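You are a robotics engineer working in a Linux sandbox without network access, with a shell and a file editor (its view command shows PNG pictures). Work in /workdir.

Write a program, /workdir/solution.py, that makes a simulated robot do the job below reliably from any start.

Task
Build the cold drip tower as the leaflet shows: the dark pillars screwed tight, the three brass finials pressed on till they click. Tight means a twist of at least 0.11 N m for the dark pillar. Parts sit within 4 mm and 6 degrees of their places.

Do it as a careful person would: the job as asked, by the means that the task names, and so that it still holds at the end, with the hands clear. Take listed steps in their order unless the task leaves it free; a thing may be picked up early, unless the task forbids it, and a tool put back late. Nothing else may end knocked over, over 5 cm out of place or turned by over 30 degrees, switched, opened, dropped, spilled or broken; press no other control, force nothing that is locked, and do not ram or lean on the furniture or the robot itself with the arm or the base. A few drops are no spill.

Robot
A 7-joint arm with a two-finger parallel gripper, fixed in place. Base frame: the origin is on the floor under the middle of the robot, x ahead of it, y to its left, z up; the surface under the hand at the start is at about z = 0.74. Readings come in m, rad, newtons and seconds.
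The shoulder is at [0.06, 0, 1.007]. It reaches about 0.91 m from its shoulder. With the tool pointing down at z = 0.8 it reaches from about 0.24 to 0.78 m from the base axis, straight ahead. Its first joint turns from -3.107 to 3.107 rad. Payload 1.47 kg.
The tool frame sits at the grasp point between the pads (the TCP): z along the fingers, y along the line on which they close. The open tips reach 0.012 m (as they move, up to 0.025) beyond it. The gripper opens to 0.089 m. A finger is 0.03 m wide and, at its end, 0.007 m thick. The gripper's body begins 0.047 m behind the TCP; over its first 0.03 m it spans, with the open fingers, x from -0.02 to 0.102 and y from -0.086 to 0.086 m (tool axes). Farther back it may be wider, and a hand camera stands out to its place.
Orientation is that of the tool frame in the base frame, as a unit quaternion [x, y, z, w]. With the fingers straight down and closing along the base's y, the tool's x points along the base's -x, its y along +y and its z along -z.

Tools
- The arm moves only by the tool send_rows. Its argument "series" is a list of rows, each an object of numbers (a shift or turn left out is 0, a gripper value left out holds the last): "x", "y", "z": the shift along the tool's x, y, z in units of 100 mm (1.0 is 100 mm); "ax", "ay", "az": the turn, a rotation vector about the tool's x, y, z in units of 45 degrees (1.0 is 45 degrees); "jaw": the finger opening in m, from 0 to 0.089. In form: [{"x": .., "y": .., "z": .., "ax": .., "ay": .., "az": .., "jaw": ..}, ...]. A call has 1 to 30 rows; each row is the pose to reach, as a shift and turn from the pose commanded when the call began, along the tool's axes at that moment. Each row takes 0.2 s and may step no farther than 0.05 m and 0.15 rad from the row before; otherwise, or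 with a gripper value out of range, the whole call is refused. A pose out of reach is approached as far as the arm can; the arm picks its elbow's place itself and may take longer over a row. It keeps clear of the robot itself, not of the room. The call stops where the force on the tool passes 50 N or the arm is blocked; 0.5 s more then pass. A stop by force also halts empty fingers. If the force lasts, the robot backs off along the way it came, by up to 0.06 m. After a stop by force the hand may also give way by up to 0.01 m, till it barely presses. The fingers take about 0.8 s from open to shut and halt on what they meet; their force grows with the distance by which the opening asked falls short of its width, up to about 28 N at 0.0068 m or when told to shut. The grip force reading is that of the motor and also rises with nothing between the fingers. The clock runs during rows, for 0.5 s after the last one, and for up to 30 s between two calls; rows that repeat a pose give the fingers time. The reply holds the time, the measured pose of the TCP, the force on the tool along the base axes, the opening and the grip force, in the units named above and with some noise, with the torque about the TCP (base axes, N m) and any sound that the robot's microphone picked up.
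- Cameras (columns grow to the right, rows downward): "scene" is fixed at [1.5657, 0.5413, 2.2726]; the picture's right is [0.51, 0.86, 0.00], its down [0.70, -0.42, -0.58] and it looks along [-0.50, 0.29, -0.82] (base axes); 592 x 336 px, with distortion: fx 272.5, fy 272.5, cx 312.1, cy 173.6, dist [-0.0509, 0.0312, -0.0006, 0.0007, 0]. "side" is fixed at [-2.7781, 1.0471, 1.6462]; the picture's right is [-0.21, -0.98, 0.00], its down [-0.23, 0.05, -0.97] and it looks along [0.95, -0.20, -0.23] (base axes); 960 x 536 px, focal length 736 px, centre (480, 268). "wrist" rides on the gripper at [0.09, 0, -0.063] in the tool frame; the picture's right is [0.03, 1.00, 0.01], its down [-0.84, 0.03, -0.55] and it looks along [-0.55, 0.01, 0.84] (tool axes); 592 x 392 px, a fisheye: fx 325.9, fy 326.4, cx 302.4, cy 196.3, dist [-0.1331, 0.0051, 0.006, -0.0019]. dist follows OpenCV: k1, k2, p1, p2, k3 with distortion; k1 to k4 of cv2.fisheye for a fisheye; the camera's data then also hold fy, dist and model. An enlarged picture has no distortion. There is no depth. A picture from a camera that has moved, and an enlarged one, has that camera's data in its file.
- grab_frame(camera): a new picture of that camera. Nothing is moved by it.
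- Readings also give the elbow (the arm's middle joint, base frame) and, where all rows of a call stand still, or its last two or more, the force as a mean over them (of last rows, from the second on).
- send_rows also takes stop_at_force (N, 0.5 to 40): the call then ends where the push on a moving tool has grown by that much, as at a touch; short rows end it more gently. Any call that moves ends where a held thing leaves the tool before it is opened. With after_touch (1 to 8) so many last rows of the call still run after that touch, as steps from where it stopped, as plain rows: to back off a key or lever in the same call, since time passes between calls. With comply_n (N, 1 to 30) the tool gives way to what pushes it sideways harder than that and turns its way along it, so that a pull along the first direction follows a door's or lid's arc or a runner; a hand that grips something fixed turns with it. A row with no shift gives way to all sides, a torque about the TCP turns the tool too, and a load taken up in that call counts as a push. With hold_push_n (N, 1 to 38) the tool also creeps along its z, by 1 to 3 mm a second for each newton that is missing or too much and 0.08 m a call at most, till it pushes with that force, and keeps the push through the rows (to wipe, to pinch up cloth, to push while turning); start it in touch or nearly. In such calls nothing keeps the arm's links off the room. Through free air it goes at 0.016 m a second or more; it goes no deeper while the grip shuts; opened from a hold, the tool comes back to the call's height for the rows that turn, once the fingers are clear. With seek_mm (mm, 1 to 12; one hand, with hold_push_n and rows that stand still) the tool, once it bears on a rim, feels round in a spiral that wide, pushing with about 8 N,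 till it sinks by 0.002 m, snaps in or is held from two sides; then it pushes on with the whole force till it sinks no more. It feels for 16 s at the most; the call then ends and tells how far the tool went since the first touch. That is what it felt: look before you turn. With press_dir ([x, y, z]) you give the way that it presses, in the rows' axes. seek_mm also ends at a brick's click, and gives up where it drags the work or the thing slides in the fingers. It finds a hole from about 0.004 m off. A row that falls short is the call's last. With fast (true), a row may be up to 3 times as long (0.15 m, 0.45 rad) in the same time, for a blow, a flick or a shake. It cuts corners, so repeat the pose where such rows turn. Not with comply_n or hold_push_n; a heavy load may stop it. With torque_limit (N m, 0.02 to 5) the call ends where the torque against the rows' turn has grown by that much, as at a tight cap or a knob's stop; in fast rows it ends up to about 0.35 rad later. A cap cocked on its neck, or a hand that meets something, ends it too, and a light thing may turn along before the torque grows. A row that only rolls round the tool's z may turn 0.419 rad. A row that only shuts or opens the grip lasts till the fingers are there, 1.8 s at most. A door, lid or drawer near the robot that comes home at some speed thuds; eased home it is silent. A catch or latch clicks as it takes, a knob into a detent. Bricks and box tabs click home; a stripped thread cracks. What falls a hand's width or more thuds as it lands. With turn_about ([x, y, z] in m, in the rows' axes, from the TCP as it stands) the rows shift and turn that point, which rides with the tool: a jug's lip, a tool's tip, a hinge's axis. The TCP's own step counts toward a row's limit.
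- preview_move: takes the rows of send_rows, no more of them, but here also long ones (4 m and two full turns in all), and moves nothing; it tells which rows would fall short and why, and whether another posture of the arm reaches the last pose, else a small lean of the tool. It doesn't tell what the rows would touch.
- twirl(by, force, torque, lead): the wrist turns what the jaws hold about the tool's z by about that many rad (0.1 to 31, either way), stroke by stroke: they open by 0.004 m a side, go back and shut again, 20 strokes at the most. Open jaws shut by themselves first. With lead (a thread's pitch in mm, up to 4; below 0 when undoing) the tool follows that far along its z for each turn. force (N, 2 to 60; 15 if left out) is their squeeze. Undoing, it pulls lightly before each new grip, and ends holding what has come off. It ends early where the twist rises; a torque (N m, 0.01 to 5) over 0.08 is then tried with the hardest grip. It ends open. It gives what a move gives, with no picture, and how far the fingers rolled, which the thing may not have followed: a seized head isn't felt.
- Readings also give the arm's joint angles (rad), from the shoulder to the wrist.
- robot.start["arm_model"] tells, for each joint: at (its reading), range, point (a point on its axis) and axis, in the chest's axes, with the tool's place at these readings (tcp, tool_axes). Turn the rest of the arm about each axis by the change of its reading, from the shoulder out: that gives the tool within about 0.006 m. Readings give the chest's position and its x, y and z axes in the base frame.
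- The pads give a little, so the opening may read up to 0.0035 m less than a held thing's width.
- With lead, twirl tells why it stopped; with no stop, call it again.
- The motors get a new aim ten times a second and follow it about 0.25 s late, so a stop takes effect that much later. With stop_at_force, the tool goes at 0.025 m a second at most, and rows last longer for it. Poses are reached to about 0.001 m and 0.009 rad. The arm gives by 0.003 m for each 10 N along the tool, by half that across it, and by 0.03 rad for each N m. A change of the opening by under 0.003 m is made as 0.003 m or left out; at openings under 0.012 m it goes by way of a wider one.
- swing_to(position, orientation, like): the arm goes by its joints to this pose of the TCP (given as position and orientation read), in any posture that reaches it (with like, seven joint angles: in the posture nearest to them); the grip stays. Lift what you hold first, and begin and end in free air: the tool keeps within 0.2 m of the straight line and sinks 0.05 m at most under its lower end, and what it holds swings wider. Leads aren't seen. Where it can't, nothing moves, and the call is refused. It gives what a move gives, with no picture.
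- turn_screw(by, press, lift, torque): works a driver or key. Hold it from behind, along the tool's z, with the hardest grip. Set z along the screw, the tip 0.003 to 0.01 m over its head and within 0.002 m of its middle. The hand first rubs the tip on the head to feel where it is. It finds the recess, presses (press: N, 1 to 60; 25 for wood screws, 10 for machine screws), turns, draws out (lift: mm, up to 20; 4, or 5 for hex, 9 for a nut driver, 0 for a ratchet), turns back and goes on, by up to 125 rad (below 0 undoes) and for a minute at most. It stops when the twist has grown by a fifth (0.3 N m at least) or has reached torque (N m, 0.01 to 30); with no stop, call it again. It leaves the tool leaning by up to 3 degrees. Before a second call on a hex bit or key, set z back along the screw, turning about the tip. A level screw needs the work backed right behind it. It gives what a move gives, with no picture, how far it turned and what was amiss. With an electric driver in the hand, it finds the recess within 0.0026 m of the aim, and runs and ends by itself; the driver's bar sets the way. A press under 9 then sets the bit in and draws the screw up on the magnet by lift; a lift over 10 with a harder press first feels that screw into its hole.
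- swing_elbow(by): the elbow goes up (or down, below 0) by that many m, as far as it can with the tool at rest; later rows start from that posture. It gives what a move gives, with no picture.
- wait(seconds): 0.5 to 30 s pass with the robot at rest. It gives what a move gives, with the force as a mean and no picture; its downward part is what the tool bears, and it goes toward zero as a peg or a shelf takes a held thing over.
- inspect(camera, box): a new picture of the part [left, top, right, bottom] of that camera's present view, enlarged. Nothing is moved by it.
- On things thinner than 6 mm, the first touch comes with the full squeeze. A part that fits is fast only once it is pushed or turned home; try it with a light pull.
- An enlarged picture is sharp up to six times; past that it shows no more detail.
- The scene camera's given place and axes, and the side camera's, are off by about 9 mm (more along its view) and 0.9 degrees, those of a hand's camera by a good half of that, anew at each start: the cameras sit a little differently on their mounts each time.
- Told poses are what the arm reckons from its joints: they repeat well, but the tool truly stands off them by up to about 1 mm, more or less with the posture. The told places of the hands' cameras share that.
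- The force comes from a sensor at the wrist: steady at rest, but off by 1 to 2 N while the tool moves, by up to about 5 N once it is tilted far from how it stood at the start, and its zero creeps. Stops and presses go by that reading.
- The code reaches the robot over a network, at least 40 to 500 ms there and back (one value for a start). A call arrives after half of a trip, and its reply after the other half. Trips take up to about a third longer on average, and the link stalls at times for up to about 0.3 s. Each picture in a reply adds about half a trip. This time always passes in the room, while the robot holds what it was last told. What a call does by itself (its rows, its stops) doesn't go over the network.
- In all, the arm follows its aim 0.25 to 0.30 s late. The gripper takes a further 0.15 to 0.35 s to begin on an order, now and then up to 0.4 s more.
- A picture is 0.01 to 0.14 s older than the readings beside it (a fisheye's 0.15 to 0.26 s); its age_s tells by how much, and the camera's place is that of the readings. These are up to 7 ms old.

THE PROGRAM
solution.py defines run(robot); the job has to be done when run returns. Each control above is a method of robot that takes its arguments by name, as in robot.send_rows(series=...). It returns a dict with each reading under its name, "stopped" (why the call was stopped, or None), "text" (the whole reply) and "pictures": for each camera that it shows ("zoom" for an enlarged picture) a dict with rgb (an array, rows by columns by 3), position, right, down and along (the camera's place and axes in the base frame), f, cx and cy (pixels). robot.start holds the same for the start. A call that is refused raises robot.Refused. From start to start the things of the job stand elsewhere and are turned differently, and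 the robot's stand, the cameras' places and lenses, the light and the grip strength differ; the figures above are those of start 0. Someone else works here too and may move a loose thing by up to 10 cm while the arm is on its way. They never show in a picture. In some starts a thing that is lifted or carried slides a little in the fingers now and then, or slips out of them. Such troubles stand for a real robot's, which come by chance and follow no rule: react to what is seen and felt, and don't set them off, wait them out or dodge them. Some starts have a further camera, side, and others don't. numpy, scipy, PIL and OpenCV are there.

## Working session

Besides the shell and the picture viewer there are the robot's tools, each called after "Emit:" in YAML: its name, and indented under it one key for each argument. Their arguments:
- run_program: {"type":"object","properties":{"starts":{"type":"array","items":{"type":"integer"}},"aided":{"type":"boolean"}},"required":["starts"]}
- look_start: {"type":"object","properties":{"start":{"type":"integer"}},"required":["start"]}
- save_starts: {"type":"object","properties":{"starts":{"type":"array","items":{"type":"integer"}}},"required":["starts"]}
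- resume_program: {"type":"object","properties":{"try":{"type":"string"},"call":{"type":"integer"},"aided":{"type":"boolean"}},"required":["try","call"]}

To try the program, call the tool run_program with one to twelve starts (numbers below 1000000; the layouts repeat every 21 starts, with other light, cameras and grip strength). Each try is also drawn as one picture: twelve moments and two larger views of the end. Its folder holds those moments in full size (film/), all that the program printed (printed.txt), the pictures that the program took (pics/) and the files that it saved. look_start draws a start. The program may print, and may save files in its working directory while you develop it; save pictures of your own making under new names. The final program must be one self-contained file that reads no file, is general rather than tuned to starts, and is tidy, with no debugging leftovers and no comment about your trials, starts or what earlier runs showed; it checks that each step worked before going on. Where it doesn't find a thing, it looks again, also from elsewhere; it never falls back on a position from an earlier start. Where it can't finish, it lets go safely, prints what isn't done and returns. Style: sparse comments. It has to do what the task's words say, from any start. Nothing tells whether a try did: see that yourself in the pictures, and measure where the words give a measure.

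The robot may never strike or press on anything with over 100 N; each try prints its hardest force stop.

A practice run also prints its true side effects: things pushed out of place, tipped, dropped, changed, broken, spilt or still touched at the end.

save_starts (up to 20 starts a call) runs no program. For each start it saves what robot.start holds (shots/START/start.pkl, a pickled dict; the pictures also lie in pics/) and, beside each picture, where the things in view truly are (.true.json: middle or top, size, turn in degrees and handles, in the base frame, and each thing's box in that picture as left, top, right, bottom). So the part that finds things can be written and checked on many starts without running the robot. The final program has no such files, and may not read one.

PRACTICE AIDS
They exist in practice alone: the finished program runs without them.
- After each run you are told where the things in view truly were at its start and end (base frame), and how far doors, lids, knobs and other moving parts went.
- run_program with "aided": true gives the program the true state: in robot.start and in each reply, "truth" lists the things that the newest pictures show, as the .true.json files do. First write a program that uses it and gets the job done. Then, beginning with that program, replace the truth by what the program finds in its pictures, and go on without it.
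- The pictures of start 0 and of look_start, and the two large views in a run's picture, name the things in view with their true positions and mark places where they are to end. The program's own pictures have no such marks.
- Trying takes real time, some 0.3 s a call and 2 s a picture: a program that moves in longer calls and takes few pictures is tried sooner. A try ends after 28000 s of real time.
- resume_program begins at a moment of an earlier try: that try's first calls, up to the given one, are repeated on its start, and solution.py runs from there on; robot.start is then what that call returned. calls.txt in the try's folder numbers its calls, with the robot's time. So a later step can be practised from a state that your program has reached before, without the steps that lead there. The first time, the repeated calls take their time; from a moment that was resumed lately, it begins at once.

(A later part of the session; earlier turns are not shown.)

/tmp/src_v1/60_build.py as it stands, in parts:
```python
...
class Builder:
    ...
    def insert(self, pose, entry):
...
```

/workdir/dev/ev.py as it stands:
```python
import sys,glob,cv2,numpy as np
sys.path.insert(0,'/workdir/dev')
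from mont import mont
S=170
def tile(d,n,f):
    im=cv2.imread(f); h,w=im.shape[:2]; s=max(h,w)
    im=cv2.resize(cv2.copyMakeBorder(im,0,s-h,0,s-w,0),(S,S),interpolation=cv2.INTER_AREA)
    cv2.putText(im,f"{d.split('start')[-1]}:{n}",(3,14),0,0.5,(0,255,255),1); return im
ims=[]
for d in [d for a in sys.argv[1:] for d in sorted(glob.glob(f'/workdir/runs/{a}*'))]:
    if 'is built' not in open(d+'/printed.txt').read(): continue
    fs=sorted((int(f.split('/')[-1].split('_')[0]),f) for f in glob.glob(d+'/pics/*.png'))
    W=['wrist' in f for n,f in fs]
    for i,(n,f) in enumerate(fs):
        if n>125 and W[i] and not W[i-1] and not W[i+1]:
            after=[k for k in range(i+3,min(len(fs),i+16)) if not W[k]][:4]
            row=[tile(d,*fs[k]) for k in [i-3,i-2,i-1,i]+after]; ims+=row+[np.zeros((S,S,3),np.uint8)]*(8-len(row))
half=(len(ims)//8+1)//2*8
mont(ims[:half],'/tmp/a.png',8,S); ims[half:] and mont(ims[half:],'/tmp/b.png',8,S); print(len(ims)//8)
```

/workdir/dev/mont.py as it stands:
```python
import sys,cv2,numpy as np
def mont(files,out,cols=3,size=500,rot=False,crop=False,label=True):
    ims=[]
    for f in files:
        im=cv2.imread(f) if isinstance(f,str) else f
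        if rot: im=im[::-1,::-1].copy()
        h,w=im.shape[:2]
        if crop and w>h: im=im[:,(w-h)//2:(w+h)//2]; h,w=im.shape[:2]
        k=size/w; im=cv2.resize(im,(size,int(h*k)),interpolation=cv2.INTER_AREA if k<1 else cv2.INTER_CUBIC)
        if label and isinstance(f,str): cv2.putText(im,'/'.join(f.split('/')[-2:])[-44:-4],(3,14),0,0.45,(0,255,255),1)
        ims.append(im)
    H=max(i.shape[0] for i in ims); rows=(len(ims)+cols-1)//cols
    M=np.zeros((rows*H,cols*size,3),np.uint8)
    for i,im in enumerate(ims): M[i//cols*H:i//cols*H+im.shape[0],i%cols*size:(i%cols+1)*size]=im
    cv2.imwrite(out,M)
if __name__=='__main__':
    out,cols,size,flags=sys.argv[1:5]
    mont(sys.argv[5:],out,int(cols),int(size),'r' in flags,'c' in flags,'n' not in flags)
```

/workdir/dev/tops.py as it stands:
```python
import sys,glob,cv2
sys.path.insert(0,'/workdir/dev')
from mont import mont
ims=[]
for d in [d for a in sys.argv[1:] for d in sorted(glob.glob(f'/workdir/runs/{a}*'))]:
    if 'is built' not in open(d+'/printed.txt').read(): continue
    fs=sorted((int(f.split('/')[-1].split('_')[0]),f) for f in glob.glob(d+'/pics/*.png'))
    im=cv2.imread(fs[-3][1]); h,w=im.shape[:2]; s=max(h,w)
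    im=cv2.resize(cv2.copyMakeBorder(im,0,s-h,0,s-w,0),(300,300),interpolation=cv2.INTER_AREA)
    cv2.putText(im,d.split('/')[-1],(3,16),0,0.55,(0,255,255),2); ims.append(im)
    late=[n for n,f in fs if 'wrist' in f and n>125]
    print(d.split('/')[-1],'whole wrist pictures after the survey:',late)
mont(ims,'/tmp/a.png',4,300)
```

View /tmp/a.png

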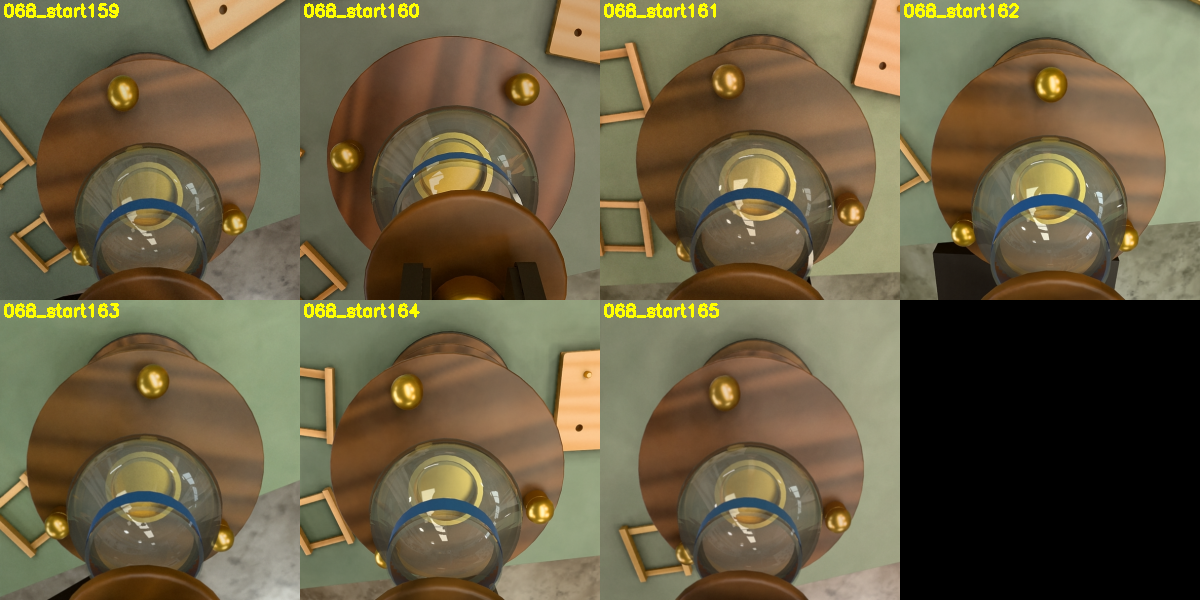

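View /tmp/ev.png

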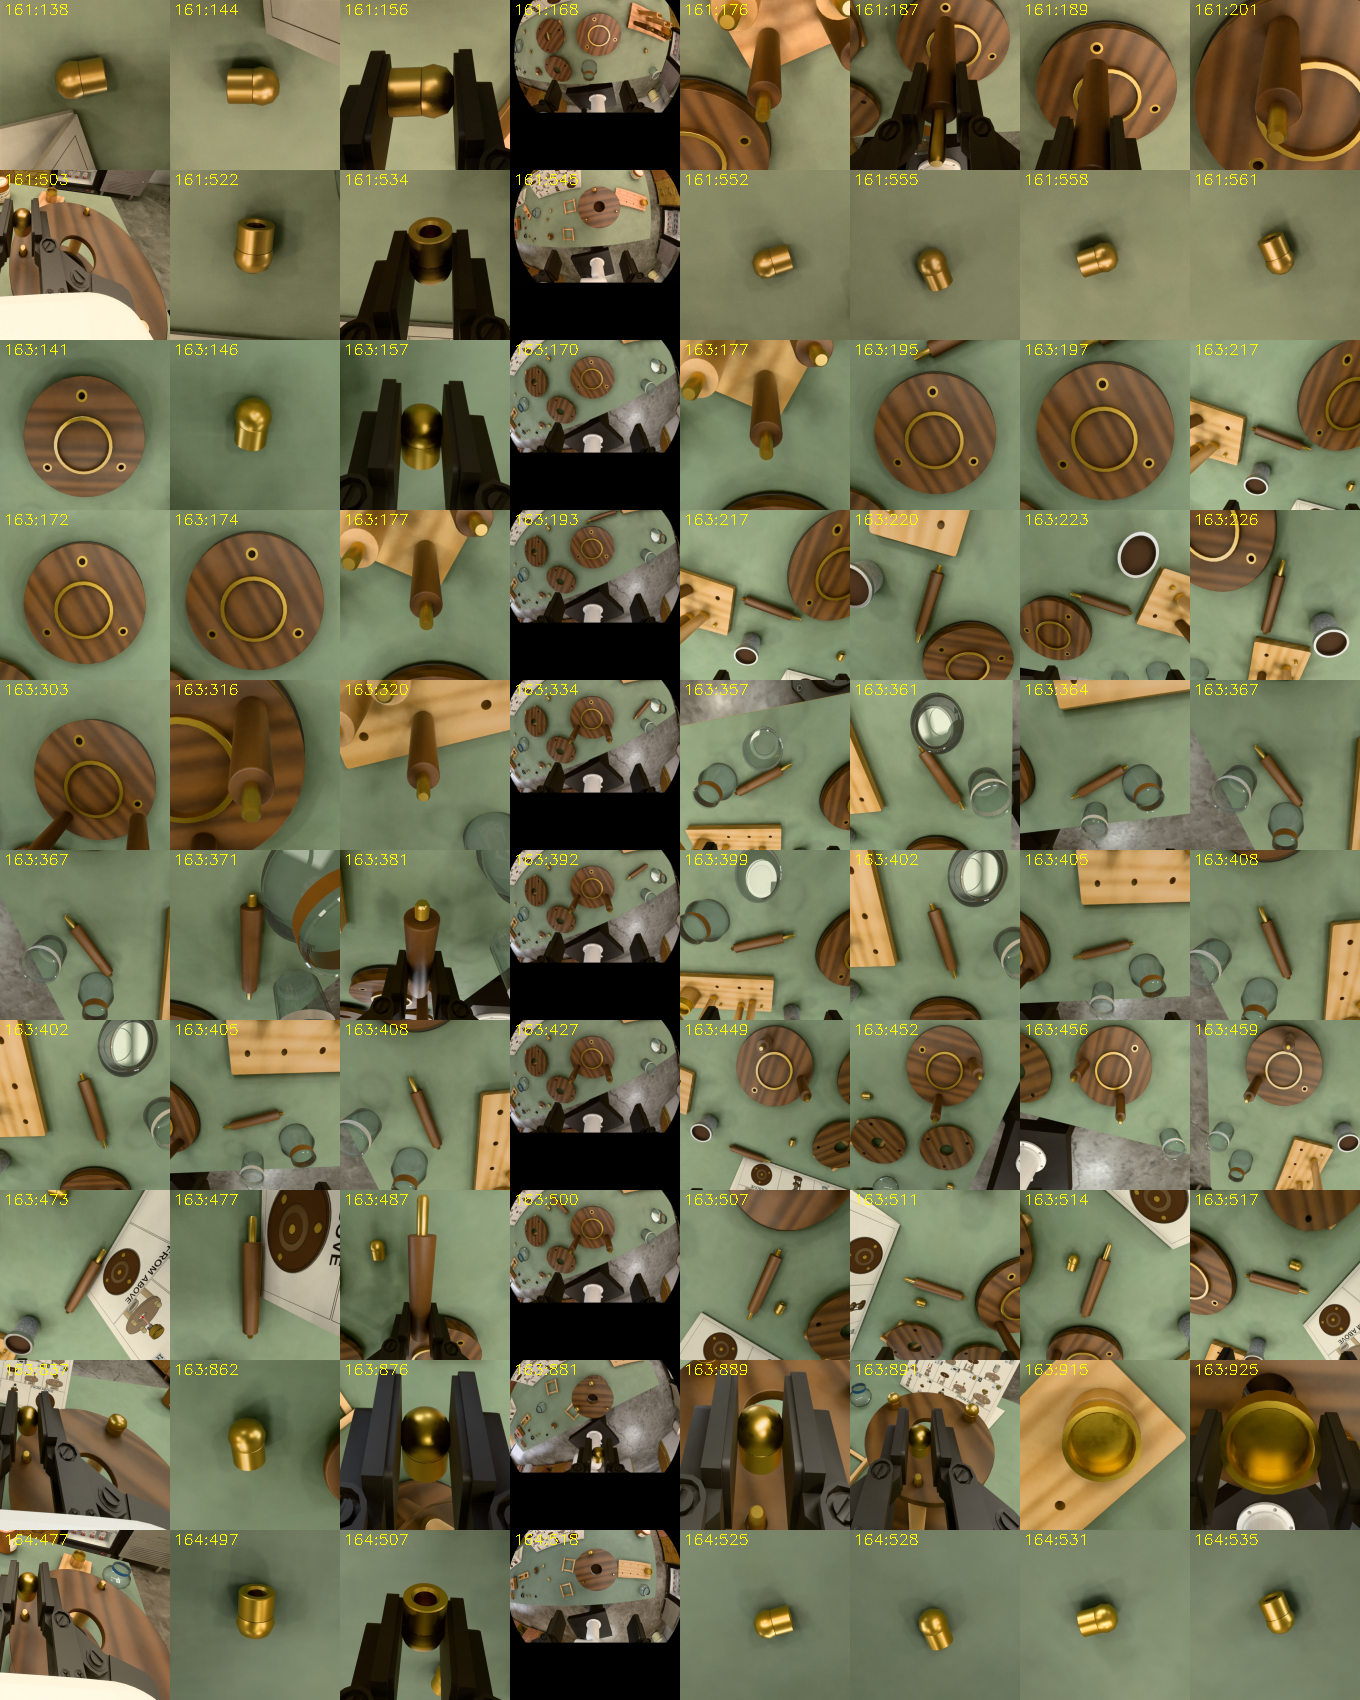

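Emit:
run_program:
  starts: [166,167,168,169,170,171,172]

```text
start 166: the program ran to its end; ended at 1387 s after 651 calls; force stops 0; side effects: none; picture: runs/069_start166/film.png
truly, at the start (base frame, m): tower base middle [0.499, -0.069, 0.756], turned -107.0 degrees; glass carafe middle [0.354, -0.133, 0.786], turned 108.0 degrees; round shelf middle [0.344, 0.192, 0.758], turned 63.0 degrees; round shelf middle [0.514, 0.235, 0.758], turned -32.0 degrees; glass tube middle [0.29, -0.321, 0.783], turned 102.0 degrees; coffee basket middle [0.376, -0.261, 0.775], turned -163.0 degrees; pale pillar middle [0.627, -0.261, 0.838], turned 58.0 degrees; pale pillar middle [0.606, -0.306, 0.838], turned -148.0 degrees; pale pillar middle [0.608, -0.387, 0.838], turned -151.0 degrees; brass drip cup middle [0.563, -0.438, 0.789], turned 69.0 degrees; glass globe middle [0.263, 0.385, 0.792], turned -36.0 degrees; globe cover middle [0.543, 0.431, 0.755], turned 60.0 degrees; dark pillar middle [0.575, -0.226, 0.823], turned 23.0 degrees; dark pillar middle [0.562, -0.288, 0.823], turned -165.0 degrees; dark pillar middle [0.549, -0.349, 0.823], turned 66.0 degrees; brass finial middle [0.468, 0.393, 0.748], turned 143.0 degrees
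truly, at the end (base frame, m): tower base middle [0.498, -0.069, 0.756], turned -107.0 degrees; glass carafe middle [0.498, -0.069, 0.816], turned 118.0 degrees; round shelf middle [0.498, -0.068, 0.886], turned 13.0 degrees; round shelf middle [0.498, -0.068, 1.033], turned -107.0 degrees; glass tube middle [0.498, -0.068, 0.923], turned 142.0 degrees; coffee basket middle [0.498, -0.069, 0.942], turned -129.0 degrees; pale pillar middle [0.483, -0.001, 0.971], turned 78.0 degrees; pale pillar middle [0.564, -0.089, 0.971], turned -68.0 degrees; pale pillar middle [0.447, -0.115, 0.971], turned -131.0 degrees; brass drip cup middle [0.499, -0.069, 1.029], turned 98.0 degrees; glass globe middle [0.498, -0.069, 1.096], turned -100.0 degrees; globe cover middle [0.497, -0.07, 1.159], turned 3.0 degrees; dark pillar middle [0.483, -0.001, 0.831], turned -108.0 degrees; dark pillar middle [0.447, -0.115, 0.831], turned 43.0 degrees; dark pillar middle [0.564, -0.089, 0.831], turned -116.0 degrees; brass finial middle [0.564, -0.089, 1.051], turned -110.0 degrees
The tower is built.

start 167: the program ran to its end; ended at 1441 s after 630 calls; force stops 0; side effects: none; picture: runs/069_start167/film.png
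truly, at the start (base frame, m): tower base middle [0.441, 0.316, 0.748], turned 25.0 degrees; glass carafe middle [0.412, 0.06, 0.775], turned -60.0 degrees; round shelf middle [0.174, 0.398, 0.751], turned 169.0 degrees; round shelf middle [0.319, 0.526, 0.751], turned -3.0 degrees; glass tube middle [0.004, 0.596, 0.772], turned -13.0 degrees; coffee basket middle [0.524, -0.067, 0.765], turned -51.0 degrees; pale pillar middle [0.593, 0.19, 0.822], turned -16.0 degrees; pale pillar middle [0.624, 0.148, 0.822], turned -77.0 degrees; pale pillar middle [0.694, 0.083, 0.822], turned 91.0 degrees; brass drip cup middle [0.723, 0.022, 0.778], turned -118.0 degrees; glass globe middle [0.304, 0.182, 0.78], turned 47.0 degrees; globe cover middle [0.26, 0.632, 0.747], turned -51.0 degrees; dark pillar middle [0.558, 0.121, 0.808], turned 67.0 degrees; dark pillar middle [0.602, 0.085, 0.808], turned -149.0 degrees; dark pillar middle [0.646, 0.049, 0.808], turned 43.0 degrees; brass finial middle [0.526, 0.466, 0.74], turned -32.0 degrees
truly, at the end (base frame, m): tower base middle [0.441, 0.317, 0.748], turned 25.0 degrees; glass carafe middle [0.441, 0.317, 0.802], turned -20.0 degrees; round shelf middle [0.441, 0.316, 0.866], turned 145.0 degrees; round shelf middle [0.441, 0.317, 1.0], turned -95.0 degrees; glass tube middle [0.441, 0.316, 0.9], turned -72.0 degrees; coffee basket middle [0.441, 0.317, 0.917], turned 7.0 degrees; pale pillar middle [0.415, 0.374, 0.943], turned 54.0 degrees; pale pillar middle [0.405, 0.265, 0.943], turned -47.0 degrees; pale pillar middle [0.504, 0.311, 0.943], turned 111.0 degrees; brass drip cup middle [0.441, 0.317, 0.996], turned -88.0 degrees; glass globe middle [0.441, 0.318, 1.056], turned 80.0 degrees; globe cover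 middle [0.441, 0.317, 1.114], turned -85.0 degrees; dark pillar middle [0.415, 0.374, 0.816], turned -168.0 degrees; dark pillar middle [0.405, 0.265, 0.816], turned -54.0 degrees; dark pillar middle [0.504, 0.311, 0.816], turned 140.0 degrees; brass finial middle [0.504, 0.311, 1.016], turned -123.0 degrees
The tower is built.

start 168: the program ran to its end; ended at 1607 s after 852 calls; force stops 0; side effects: none; picture: runs/069_start168/film.png
truly, at the start (base frame, m): tower base middle [0.337, 0.348, 0.757], turned -113.0 degrees; glass carafe middle [-0.123, 0.547, 0.784], turned 74.0 degrees; round shelf middle [0.09, 0.398, 0.759], turned -10.0 degrees; round shelf middle [0.239, 0.595, 0.759], turned 16.0 degrees; glass tube middle [0.435, 0.212, 0.78], turned 79.0 degrees; coffee basket middle [0.553, 0.114, 0.773], turned -125.0 degrees; pale pillar middle [0.534, 0.349, 0.83], turned -130.0 degrees; pale pillar middle [0.572, 0.285, 0.83], turned 84.0 degrees; pale pillar middle [0.612, 0.255, 0.83], turned 25.0 degrees; brass drip cup middle [0.669, 0.214, 0.786], turned -3.0 degrees; glass globe middle [0.616, 0.046, 0.789], turned 121.0 degrees; globe cover middle [-0.03, 0.424, 0.756], turned 100.0 degrees; dark pillar middle [0.492, 0.286, 0.816], turned -107.0 degrees; dark pillar middle [0.541, 0.257, 0.816], turned 3.0 degrees; dark pillar middle [0.59, 0.228, 0.816], turned -109.0 degrees; brass finial middle [-0.041, 0.678, 0.749], turned -73.0 degrees
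truly, at the end (base frame, m): tower base middle [0.337, 0.347, 0.757], turned -114.0 degrees; glass carafe middle [0.336, 0.347, 0.81], turned 3.0 degrees; round shelf middle [0.337, 0.347, 0.873], turned 7.0 degrees; round shelf middle [0.337, 0.348, 1.006], turned -173.0 degrees; glass tube middle [0.336, 0.347, 0.907], turned 119.0 degrees; coffee basket middle [0.337, 0.347, 0.923], turned 38.0 degrees; pale pillar middle [0.33, 0.409, 0.949], turned -121.0 degrees; pale pillar middle [0.286, 0.31, 0.949], turned 144.0 degrees; pale pillar middle [0.394, 0.322, 0.949], turned 54.0 degrees; brass drip cup middle [0.337, 0.347, 1.002], turned 37.0 degrees; glass globe middle [0.337, 0.346, 1.062], turned 168.0 degrees; globe cover middle [0.338, 0.347, 1.119], turned 48.0 degrees; dark pillar middle [0.33, 0.409, 0.824], turned -140.0 degrees; dark pillar middle [0.286, 0.31, 0.824], turned -38.0 degrees; dark pillar middle [0.394, 0.322, 0.824], turned 172.0 degrees; brass finial middle [0.394, 0.322, 1.022], turned -121.0 degrees
The tower is built.

start 169: the program ran to its end; ended at 1278 s after 613 calls; force stops 0; side effects: none; picture: runs/069_start169/film.png
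truly, at the start (base frame, m): tower base middle [0.53, 0.183, 0.757], turned -60.0 degrees; glass carafe middle [0.134, 0.48, 0.784], turned -33.0 degrees; round shelf middle [0.243, 0.317, 0.76], turned 31.0 degrees; round shelf middle [0.418, 0.419, 0.76], turned -3.0 degrees; glass tube middle [0.647, -0.224, 0.781], turned 143.0 degrees; coffee basket middle [0.373, 0.145, 0.773], turned 144.0 degrees; pale pillar middle [0.633, 0.113, 0.83], turned -120.0 degrees; pale pillar middle [0.694, 0.062, 0.83], turned -136.0 degrees; pale pillar middle [0.734, 0.047, 0.83], turned -155.0 degrees; brass drip cup middle [0.801, -0.016, 0.787], turned 4.0 degrees; glass globe middle [0.472, 0.009, 0.789], turned -123.0 degrees; globe cover middle [0.202, 0.631, 0.756], turned -104.0 degrees; dark pillar middle [0.622, 0.049, 0.816], turned -76.0 degrees; dark pillar middle [0.672, 0.022, 0.816], turned -66.0 degrees; dark pillar middle [0.721, -0.005, 0.816], turned 14.0 degrees; brass finial middle [0.354, 0.571, 0.749], turned -178.0 degrees
truly, at the end (base frame, m): tower base middle [0.529, 0.183, 0.757], turned -60.0 degrees; glass carafe middle [0.528, 0.183, 0.81], turned -82.0 degrees; round shelf middle [0.529, 0.183, 0.873], turned -60.0 degrees; round shelf middle [0.529, 0.183, 1.005], turned -60.0 degrees; glass tube middle [0.53, 0.183, 0.907], turned -177.0 degrees; coffee basket middle [0.53, 0.183, 0.923], turned 90.0 degrees; pale pillar middle [0.53, 0.121, 0.949], turned -100.0 degrees; pale pillar middle [0.583, 0.214, 0.949], turned -86.0 degrees; pale pillar middle [0.475, 0.214, 0.949], turned -125.0 degrees; brass drip cup middle [0.528, 0.183, 1.001], turned 35.0 degrees; glass globe middle [0.528, 0.183, 1.061], turned -107.0 degrees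; globe cover middle [0.529, 0.182, 1.117], turned -159.0 degrees; dark pillar middle [0.583, 0.214, 0.824], turned 169.0 degrees; dark pillar middle [0.475, 0.214, 0.824], turned -177.0 degrees; dark pillar middle [0.529, 0.121, 0.824], turned -117.0 degrees; brass finial middle [0.475, 0.214, 1.021], turned -137.0 degrees
The tower is built.

start 170: the program ran to its end; ended at 1182 s after 605 calls; force stops 0; side effects: none; picture: runs/069_start170/film.png
truly, at the start (base frame, m): tower base middle [0.448, 0.057, 0.762], turned -82.0 degrees; glass carafe middle [0.455, -0.345, 0.791], turned -8.0 degrees; round shelf middle [0.354, 0.228, 0.762], turned 101.0 degrees; round shelf middle [0.564, 0.258, 0.759], turned -55.0 degrees; glass tube middle [0.461, -0.149, 0.787], turned -90.0 degrees; coffee basket middle [0.507, -0.213, 0.78], turned -122.0 degrees; pale pillar middle [0.667, -0.132, 0.842], turned 77.0 degrees; pale pillar middle [0.642, -0.176, 0.842], turned 5.0 degrees; pale pillar middle [0.684, -0.216, 0.842], turned 149.0 degrees; brass drip cup middle [0.67, -0.323, 0.794], turned -50.0 degrees; glass globe middle [0.283, 0.466, 0.797], turned -90.0 degrees; globe cover middle [0.402, 0.563, 0.761], turned 73.0 degrees; dark pillar middle [0.594, -0.131, 0.826], turned 24.0 degrees; dark pillar middle [0.607, -0.191, 0.826], turned -35.0 degrees; dark pillar middle [0.621, -0.25, 0.826], turned 94.0 degrees; brass finial middle [0.51, 0.487, 0.754], turned -35.0 degrees
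truly, at the end (base frame, m): tower base middle [0.447, 0.057, 0.762], turned -83.0 degrees; glass carafe middle [0.447, 0.057, 0.82], turned 42.0 degrees; round shelf middle [0.447, 0.058, 0.888], turned 38.0 degrees; round shelf middle [0.447, 0.057, 1.031], turned -83.0 degrees; glass tube middle [0.447, 0.058, 0.924], turned -50.0 degrees; coffee basket middle [0.447, 0.058, 0.942], turned -87.0 degrees; pale pillar middle [0.421, -0.004, 0.97], turned 86.0 degrees; pale pillar middle [0.514, 0.066, 0.97], turned -5.0 degrees; pale pillar middle [0.406, 0.111, 0.97], turned -172.0 degrees; brass drip cup middle [0.448, 0.057, 1.027], turned -21.0 degrees; glass globe middle [0.447, 0.058, 1.092], turned -144.0 degrees; globe cover middle [0.447, 0.058, 1.153], turned 17.0 degrees; dark pillar middle [0.514, 0.066, 0.835], turned 102.0 degrees; dark pillar middle [0.406, 0.111, 0.835], turned 23.0 degrees; dark pillar middle [0.421, -0.005, 0.835], turned -171.0 degrees; brass finial middle [0.514, 0.066, 1.049], turned -89.0 degrees
The tower is built.

start 171: the program ran to its end; ended at 1712 s after 842 calls; force stops 0; side effects: none; picture: runs/069_start171/film.png
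truly, at the start (base frame, m): tower base middle [0.601, 0.194, 0.768], turned -63.0 degrees; glass carafe middle [0.488, -0.094, 0.799], turned -4.0 degrees; round shelf middle [0.305, 0.271, 0.77], turned -87.0 degrees; round shelf middle [0.477, 0.362, 0.77], turned -7.0 degrees; glass tube middle [0.357, 0.091, 0.795], turned -173.0 degrees; coffee basket middle [0.485, 0.112, 0.787], turned 30.0 degrees; pale pillar middle [0.723, 0.03, 0.852], turned -143.0 degrees; pale pillar middle [0.74, -0.003, 0.852], turned 57.0 degrees; pale pillar middle [0.807, -0.063, 0.852], turned -152.0 degrees; brass drip cup middle [0.82, -0.137, 0.802], turned -23.0 degrees; glass globe middle [0.093, 0.408, 0.805], turned 148.0 degrees; globe cover middle [0.249, 0.524, 0.767], turned 25.0 degrees; dark pillar middle [0.658, 0.01, 0.836], turned -87.0 degrees; dark pillar middle [0.699, -0.04, 0.836], turned -20.0 degrees; dark pillar middle [0.74, -0.091, 0.836], turned -122.0 degrees; brass finial middle [0.179, 0.394, 0.759], turned -60.0 degrees
truly, at the end (base frame, m): tower base middle [0.6, 0.194, 0.768], turned -63.0 degrees; glass carafe middle [0.599, 0.193, 0.829], turned 39.0 degrees; round shelf middle [0.6, 0.194, 0.901], turned -64.0 degrees; round shelf middle [0.601, 0.193, 1.052], turned 56.0 degrees; glass tube middle [0.6, 0.193, 0.94], turned 170.0 degrees; coffee basket middle [0.601, 0.192, 0.959], turned 170.0 degrees; pale pillar middle [0.541, 0.233, 0.988], turned -53.0 degrees; pale pillar middle [0.596, 0.122, 0.988], turned 67.0 degrees; pale pillar middle [0.664, 0.225, 0.988], turned -122.0 degrees; brass drip cup middle [0.601, 0.193, 1.048], turned 7.0 degrees; glass globe middle [0.601, 0.193, 1.117], turned 78.0 degrees; globe cover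 middle [0.601, 0.192, 1.181], turned -74.0 degrees; dark pillar middle [0.664, 0.226, 0.845], turned -58.0 degrees; dark pillar middle [0.596, 0.123, 0.845], turned -36.0 degrees; dark pillar middle [0.541, 0.233, 0.845], turned -106.0 degrees; brass finial middle [0.663, 0.225, 1.071], turned 137.0 degrees
The tower is built.

start 172: the program ran to its end; ended at 1504 s after 721 calls; force stops 0; side effects: none; picture: runs/069_start172/film.png
truly, at the start (base frame, m): tower base middle [0.506, -0.263, 0.755], turned 7.0 degrees; glass carafe middle [0.391, 0.196, 0.784], turned -43.0 degrees; round shelf middle [0.398, 0.047, 0.755], turned 85.0 degrees; round shelf middle [0.583, 0.018, 0.755], turned -46.0 degrees; glass tube middle [0.293, -0.418, 0.781], turned 32.0 degrees; coffee basket middle [0.343, -0.546, 0.773], turned 101.0 degrees; pale pillar middle [0.478, -0.435, 0.836], turned 74.0 degrees; pale pillar middle [0.468, -0.498, 0.836], turned -112.0 degrees; pale pillar middle [0.465, -0.585, 0.836], turned -137.0 degrees; brass drip cup middle [0.442, -0.657, 0.787], turned -124.0 degrees; glass globe middle [0.311, -0.208, 0.79], turned -88.0 degrees; globe cover middle [0.563, 0.291, 0.754], turned 32.0 degrees; dark pillar middle [0.426, -0.446, 0.82], turned -173.0 degrees; dark pillar middle [0.421, -0.509, 0.82], turned -55.0 degrees; dark pillar middle [0.417, -0.571, 0.82], turned -171.0 degrees; brass finial middle [0.478, 0.252, 0.746], turned -119.0 degrees
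truly, at the end (base frame, m): tower base middle [0.505, -0.263, 0.755], turned 7.0 degrees; glass carafe middle [0.504, -0.263, 0.813], turned -93.0 degrees; round shelf middle [0.505, -0.263, 0.883], turned 7.0 degrees; round shelf middle [0.505, -0.263, 1.029], turned -113.0 degrees; glass tube middle [0.505, -0.263, 0.92], turned 63.0 degrees; coffee basket middle [0.504, -0.263, 0.939], turned 133.0 degrees; pale pillar middle [0.568, -0.29, 0.967], turned 105.0 degrees; pale pillar middle [0.45, -0.304, 0.967], turned -102.0 degrees; pale pillar middle [0.497, -0.194, 0.967], turned -97.0 degrees; brass drip cup middle [0.504, -0.263, 1.025], turned 89.0 degrees; glass globe middle [0.503, -0.263, 1.091], turned -73.0 degrees; globe cover middle [0.504, -0.263, 1.154], turned -30.0 degrees; dark pillar middle [0.497, -0.195, 0.829], turned -179.0 degrees; dark pillar middle [0.569, -0.29, 0.829], turned -102.0 degrees; dark pillar middle [0.45, -0.304, 0.829], turned 170.0 degrees; brass finial middle [0.568, -0.29, 1.047], turned 73.0 degrees
The tower is built.
```

```bash
cd /workdir && rm -f /tmp/b.png; python3 dev/ev.py 069; python3 - <<'E'
import cv2,numpy as np,os
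a=cv2.imread('/tmp/a.png'); b=cv2.imread('/tmp/b.png')
cv2.imwrite('/tmp/ev.png',np.vstack([a,b]) if b is not None and b.shape[1]==a.shape[1] else a)
E
python3 dev/tops.py 069; ls runs/068_start160/film; ls runs/068_start160/pics | tail -22 | tr '\n' ' '
```

```text
14
069_start166 whole wrist pictures after the survey: [657]
069_start167 whole wrist pictures after the survey: [169]
069_start168 whole wrist pictures after the survey: [340, 348, 351, 354, 357, 360, 410, 521, 567, 574, 577, 580, 583, 586, 625, 630, 633, 636, 639, 642]
069_start169 whole wrist pictures after the survey: []
069_start170 whole wrist pictures after the survey: []
069_start171 whole wrist pictures after the survey: [227, 338, 362, 369, 372, 375, 379, 382, 699, 824, 831, 834, 837, 840, 843]
069_start172 whole wrist pictures after the survey: [606, 614, 617, 620, 623, 626, 671]
00_0s.png
01_25s.png
02_64s.png
03_90s.png
04_114s.png
05_179s.png
06_315s.png
07_524s.png
08_653s.png
09_810s.png
10_1113s.png
11_1256s.png
603_zoom.json 603_zoom.png 611_zoom.json 611_zoom.png 615_zoom.json 615_zoom.png 626_zoom.json 626_zoom.png 628_zoom.json 628_zoom.png 638_zoom.json 638_zoom.png 643_zoom.json 643_zoom.png 654_zoom.json 654_zoom.png 656_zoom.json 656_zoom.png 658_zoom.json 658_zoom.png 667_zoom.json 667_zoom.png 
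```

View /tmp/a.png

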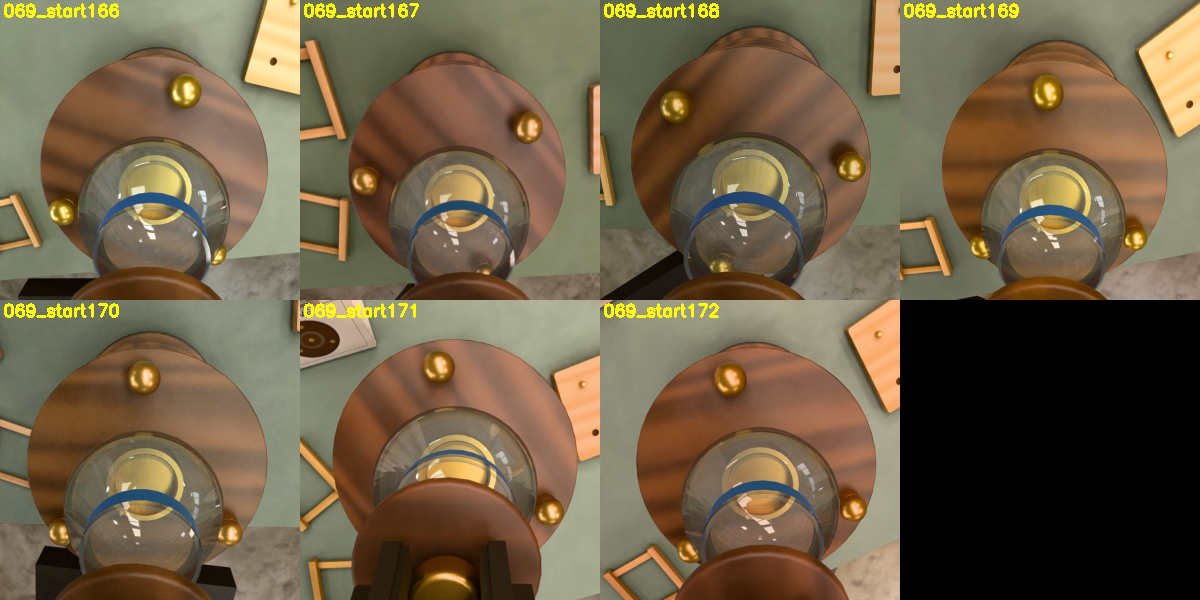

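View /tmp/ev.png

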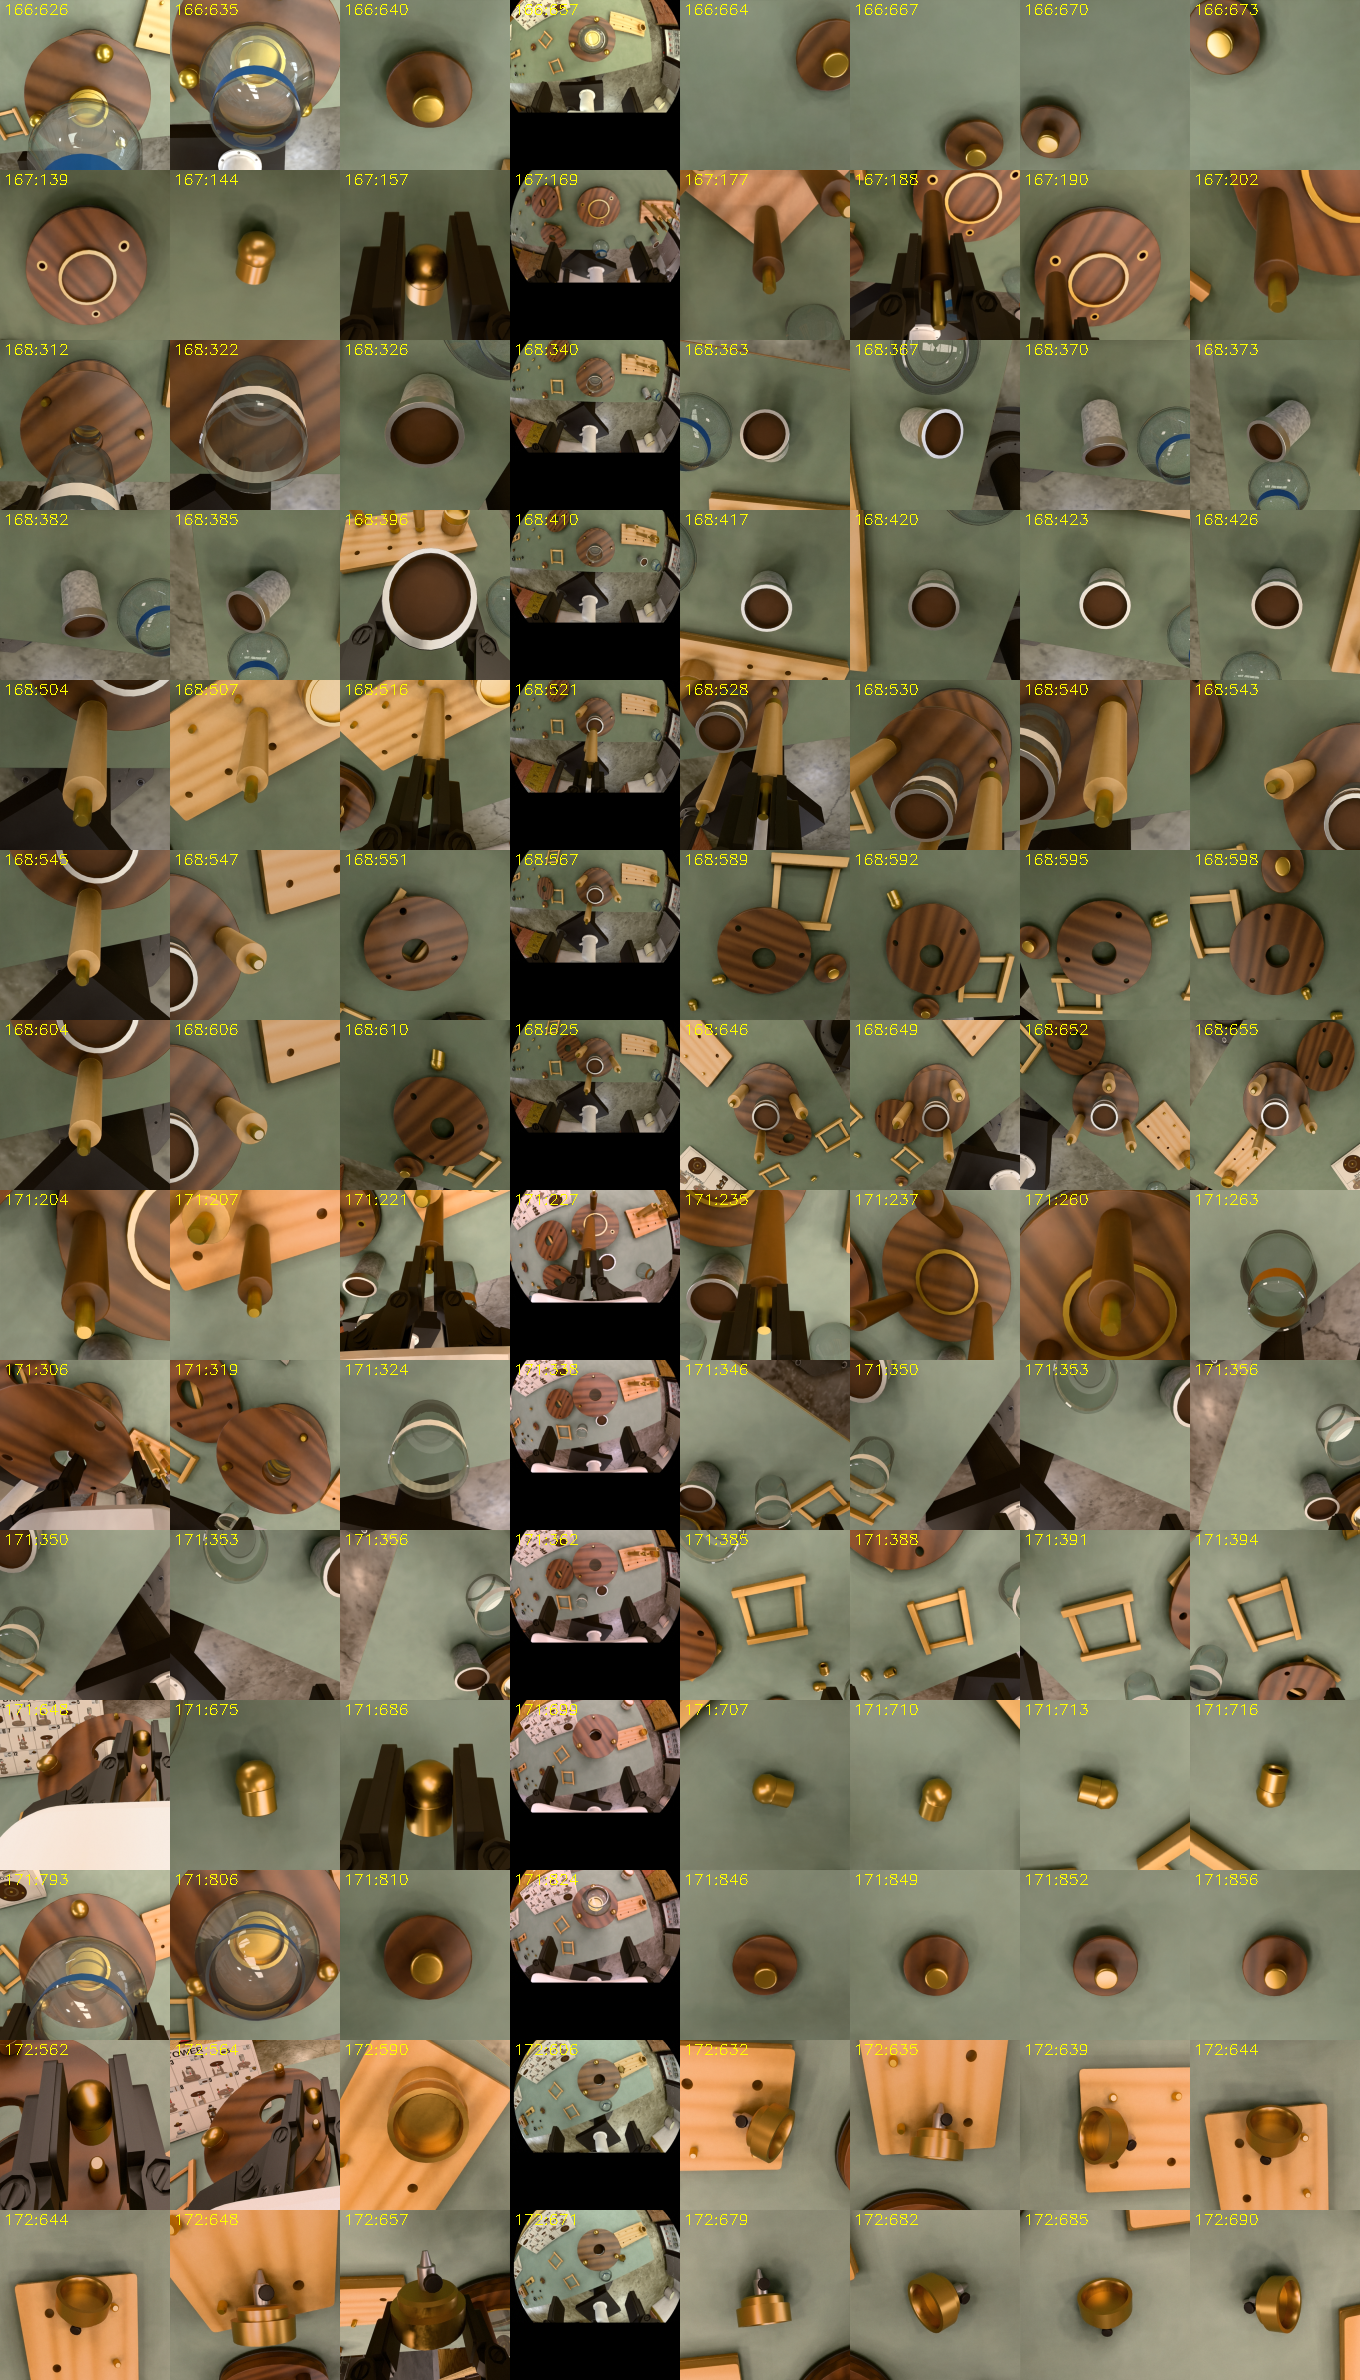

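```bash
cd /workdir; md5sum solution.py dev/final_v4.py runs/068_start159/solution.py runs/069_start172/solution.py; ls runs | tail -3; cat dev/upic.py
```

```text
5d5cb877486051438a0dcd9e30492ea6  solution.py
5d5cb877486051438a0dcd9e30492ea6  dev/final_v4.py
5d5cb877486051438a0dcd9e30492ea6  runs/068_start159/solution.py
5d5cb877486051438a0dcd9e30492ea6  runs/069_start172/solution.py
069_start170
069_start171
069_start172
import sys,glob,json,cv2
sys.path.insert(0,'/workdir/dev')
from mont import mont
# upic.py run first last cols size : the program's own pictures of an unaided try
r,a,b,cols,size=sys.argv[1],*map(int,sys.argv[2:6])
fs=sorted((int(f.split('/')[-1].split('_')[0]),f) for f in glob.glob(f'/workdir/runs/{r}/pics/*.png'))
ims=[]
for n,f in fs:
    if a<=n<=b:
        im=cv2.imread(f); h,w=im.shape[:2]; s=max(h,w)
        im=cv2.resize(cv2.copyMakeBorder(im,0,s-h,0,s-w,0),(size,size),interpolation=cv2.INTER_AREA)
        j=json.load(open(f[:-3]+'json'))
        cv2.putText(im,f"{n} "+' '.join(f'{x:.2f}' for x in j['position']),(3,13),0,0.42,(0,255,255),1); ims.append(im)
print(len(ims)); mont(ims,'/tmp/a.png',cols,size)
```

```bash
cd /workdir && python3 - <<'E'
import glob,cv2,sys
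sys.path.insert(0,'/workdir/dev')
from mont import mont
ims=[]
def add(run,f):
    im=cv2.imread(f); h,w=im.shape[:2]; s=max(h,w)
    im=cv2.resize(cv2.copyMakeBorder(im,0,s-h,0,s-w,0),(380,380),interpolation=cv2.INTER_AREA)
    cv2.putText(im,run[-3:]+':'+f.split('/')[-1].split('_')[0],(3,18),0,0.6,(0,255,255),2); ims.append(im)
for run,ns in (('068_start160',(603,628,638,658)),('069_start171',(793,806,824,826))):
    for n in ns:
        for f in glob.glob(f'/workdir/runs/{run}/pics/{n}_*.png'): add(run,f)
fs=sorted((int(f.split('/')[-1].split('_')[0]),f) for f in glob.glob('/workdir/runs/069_start168/pics/*.png'))
for n,f in [x for x in fs if x[0]==551]+[x for x in fs if 660<x[0]<725][::2][:7]: add('168',f)
mont(ims,'/tmp/a.png',4,380)
E
tail -n 2 runs/069_start168/calls.txt
```

```text
851 1605.3 s inspect
852 1606.6 s swing_to
```

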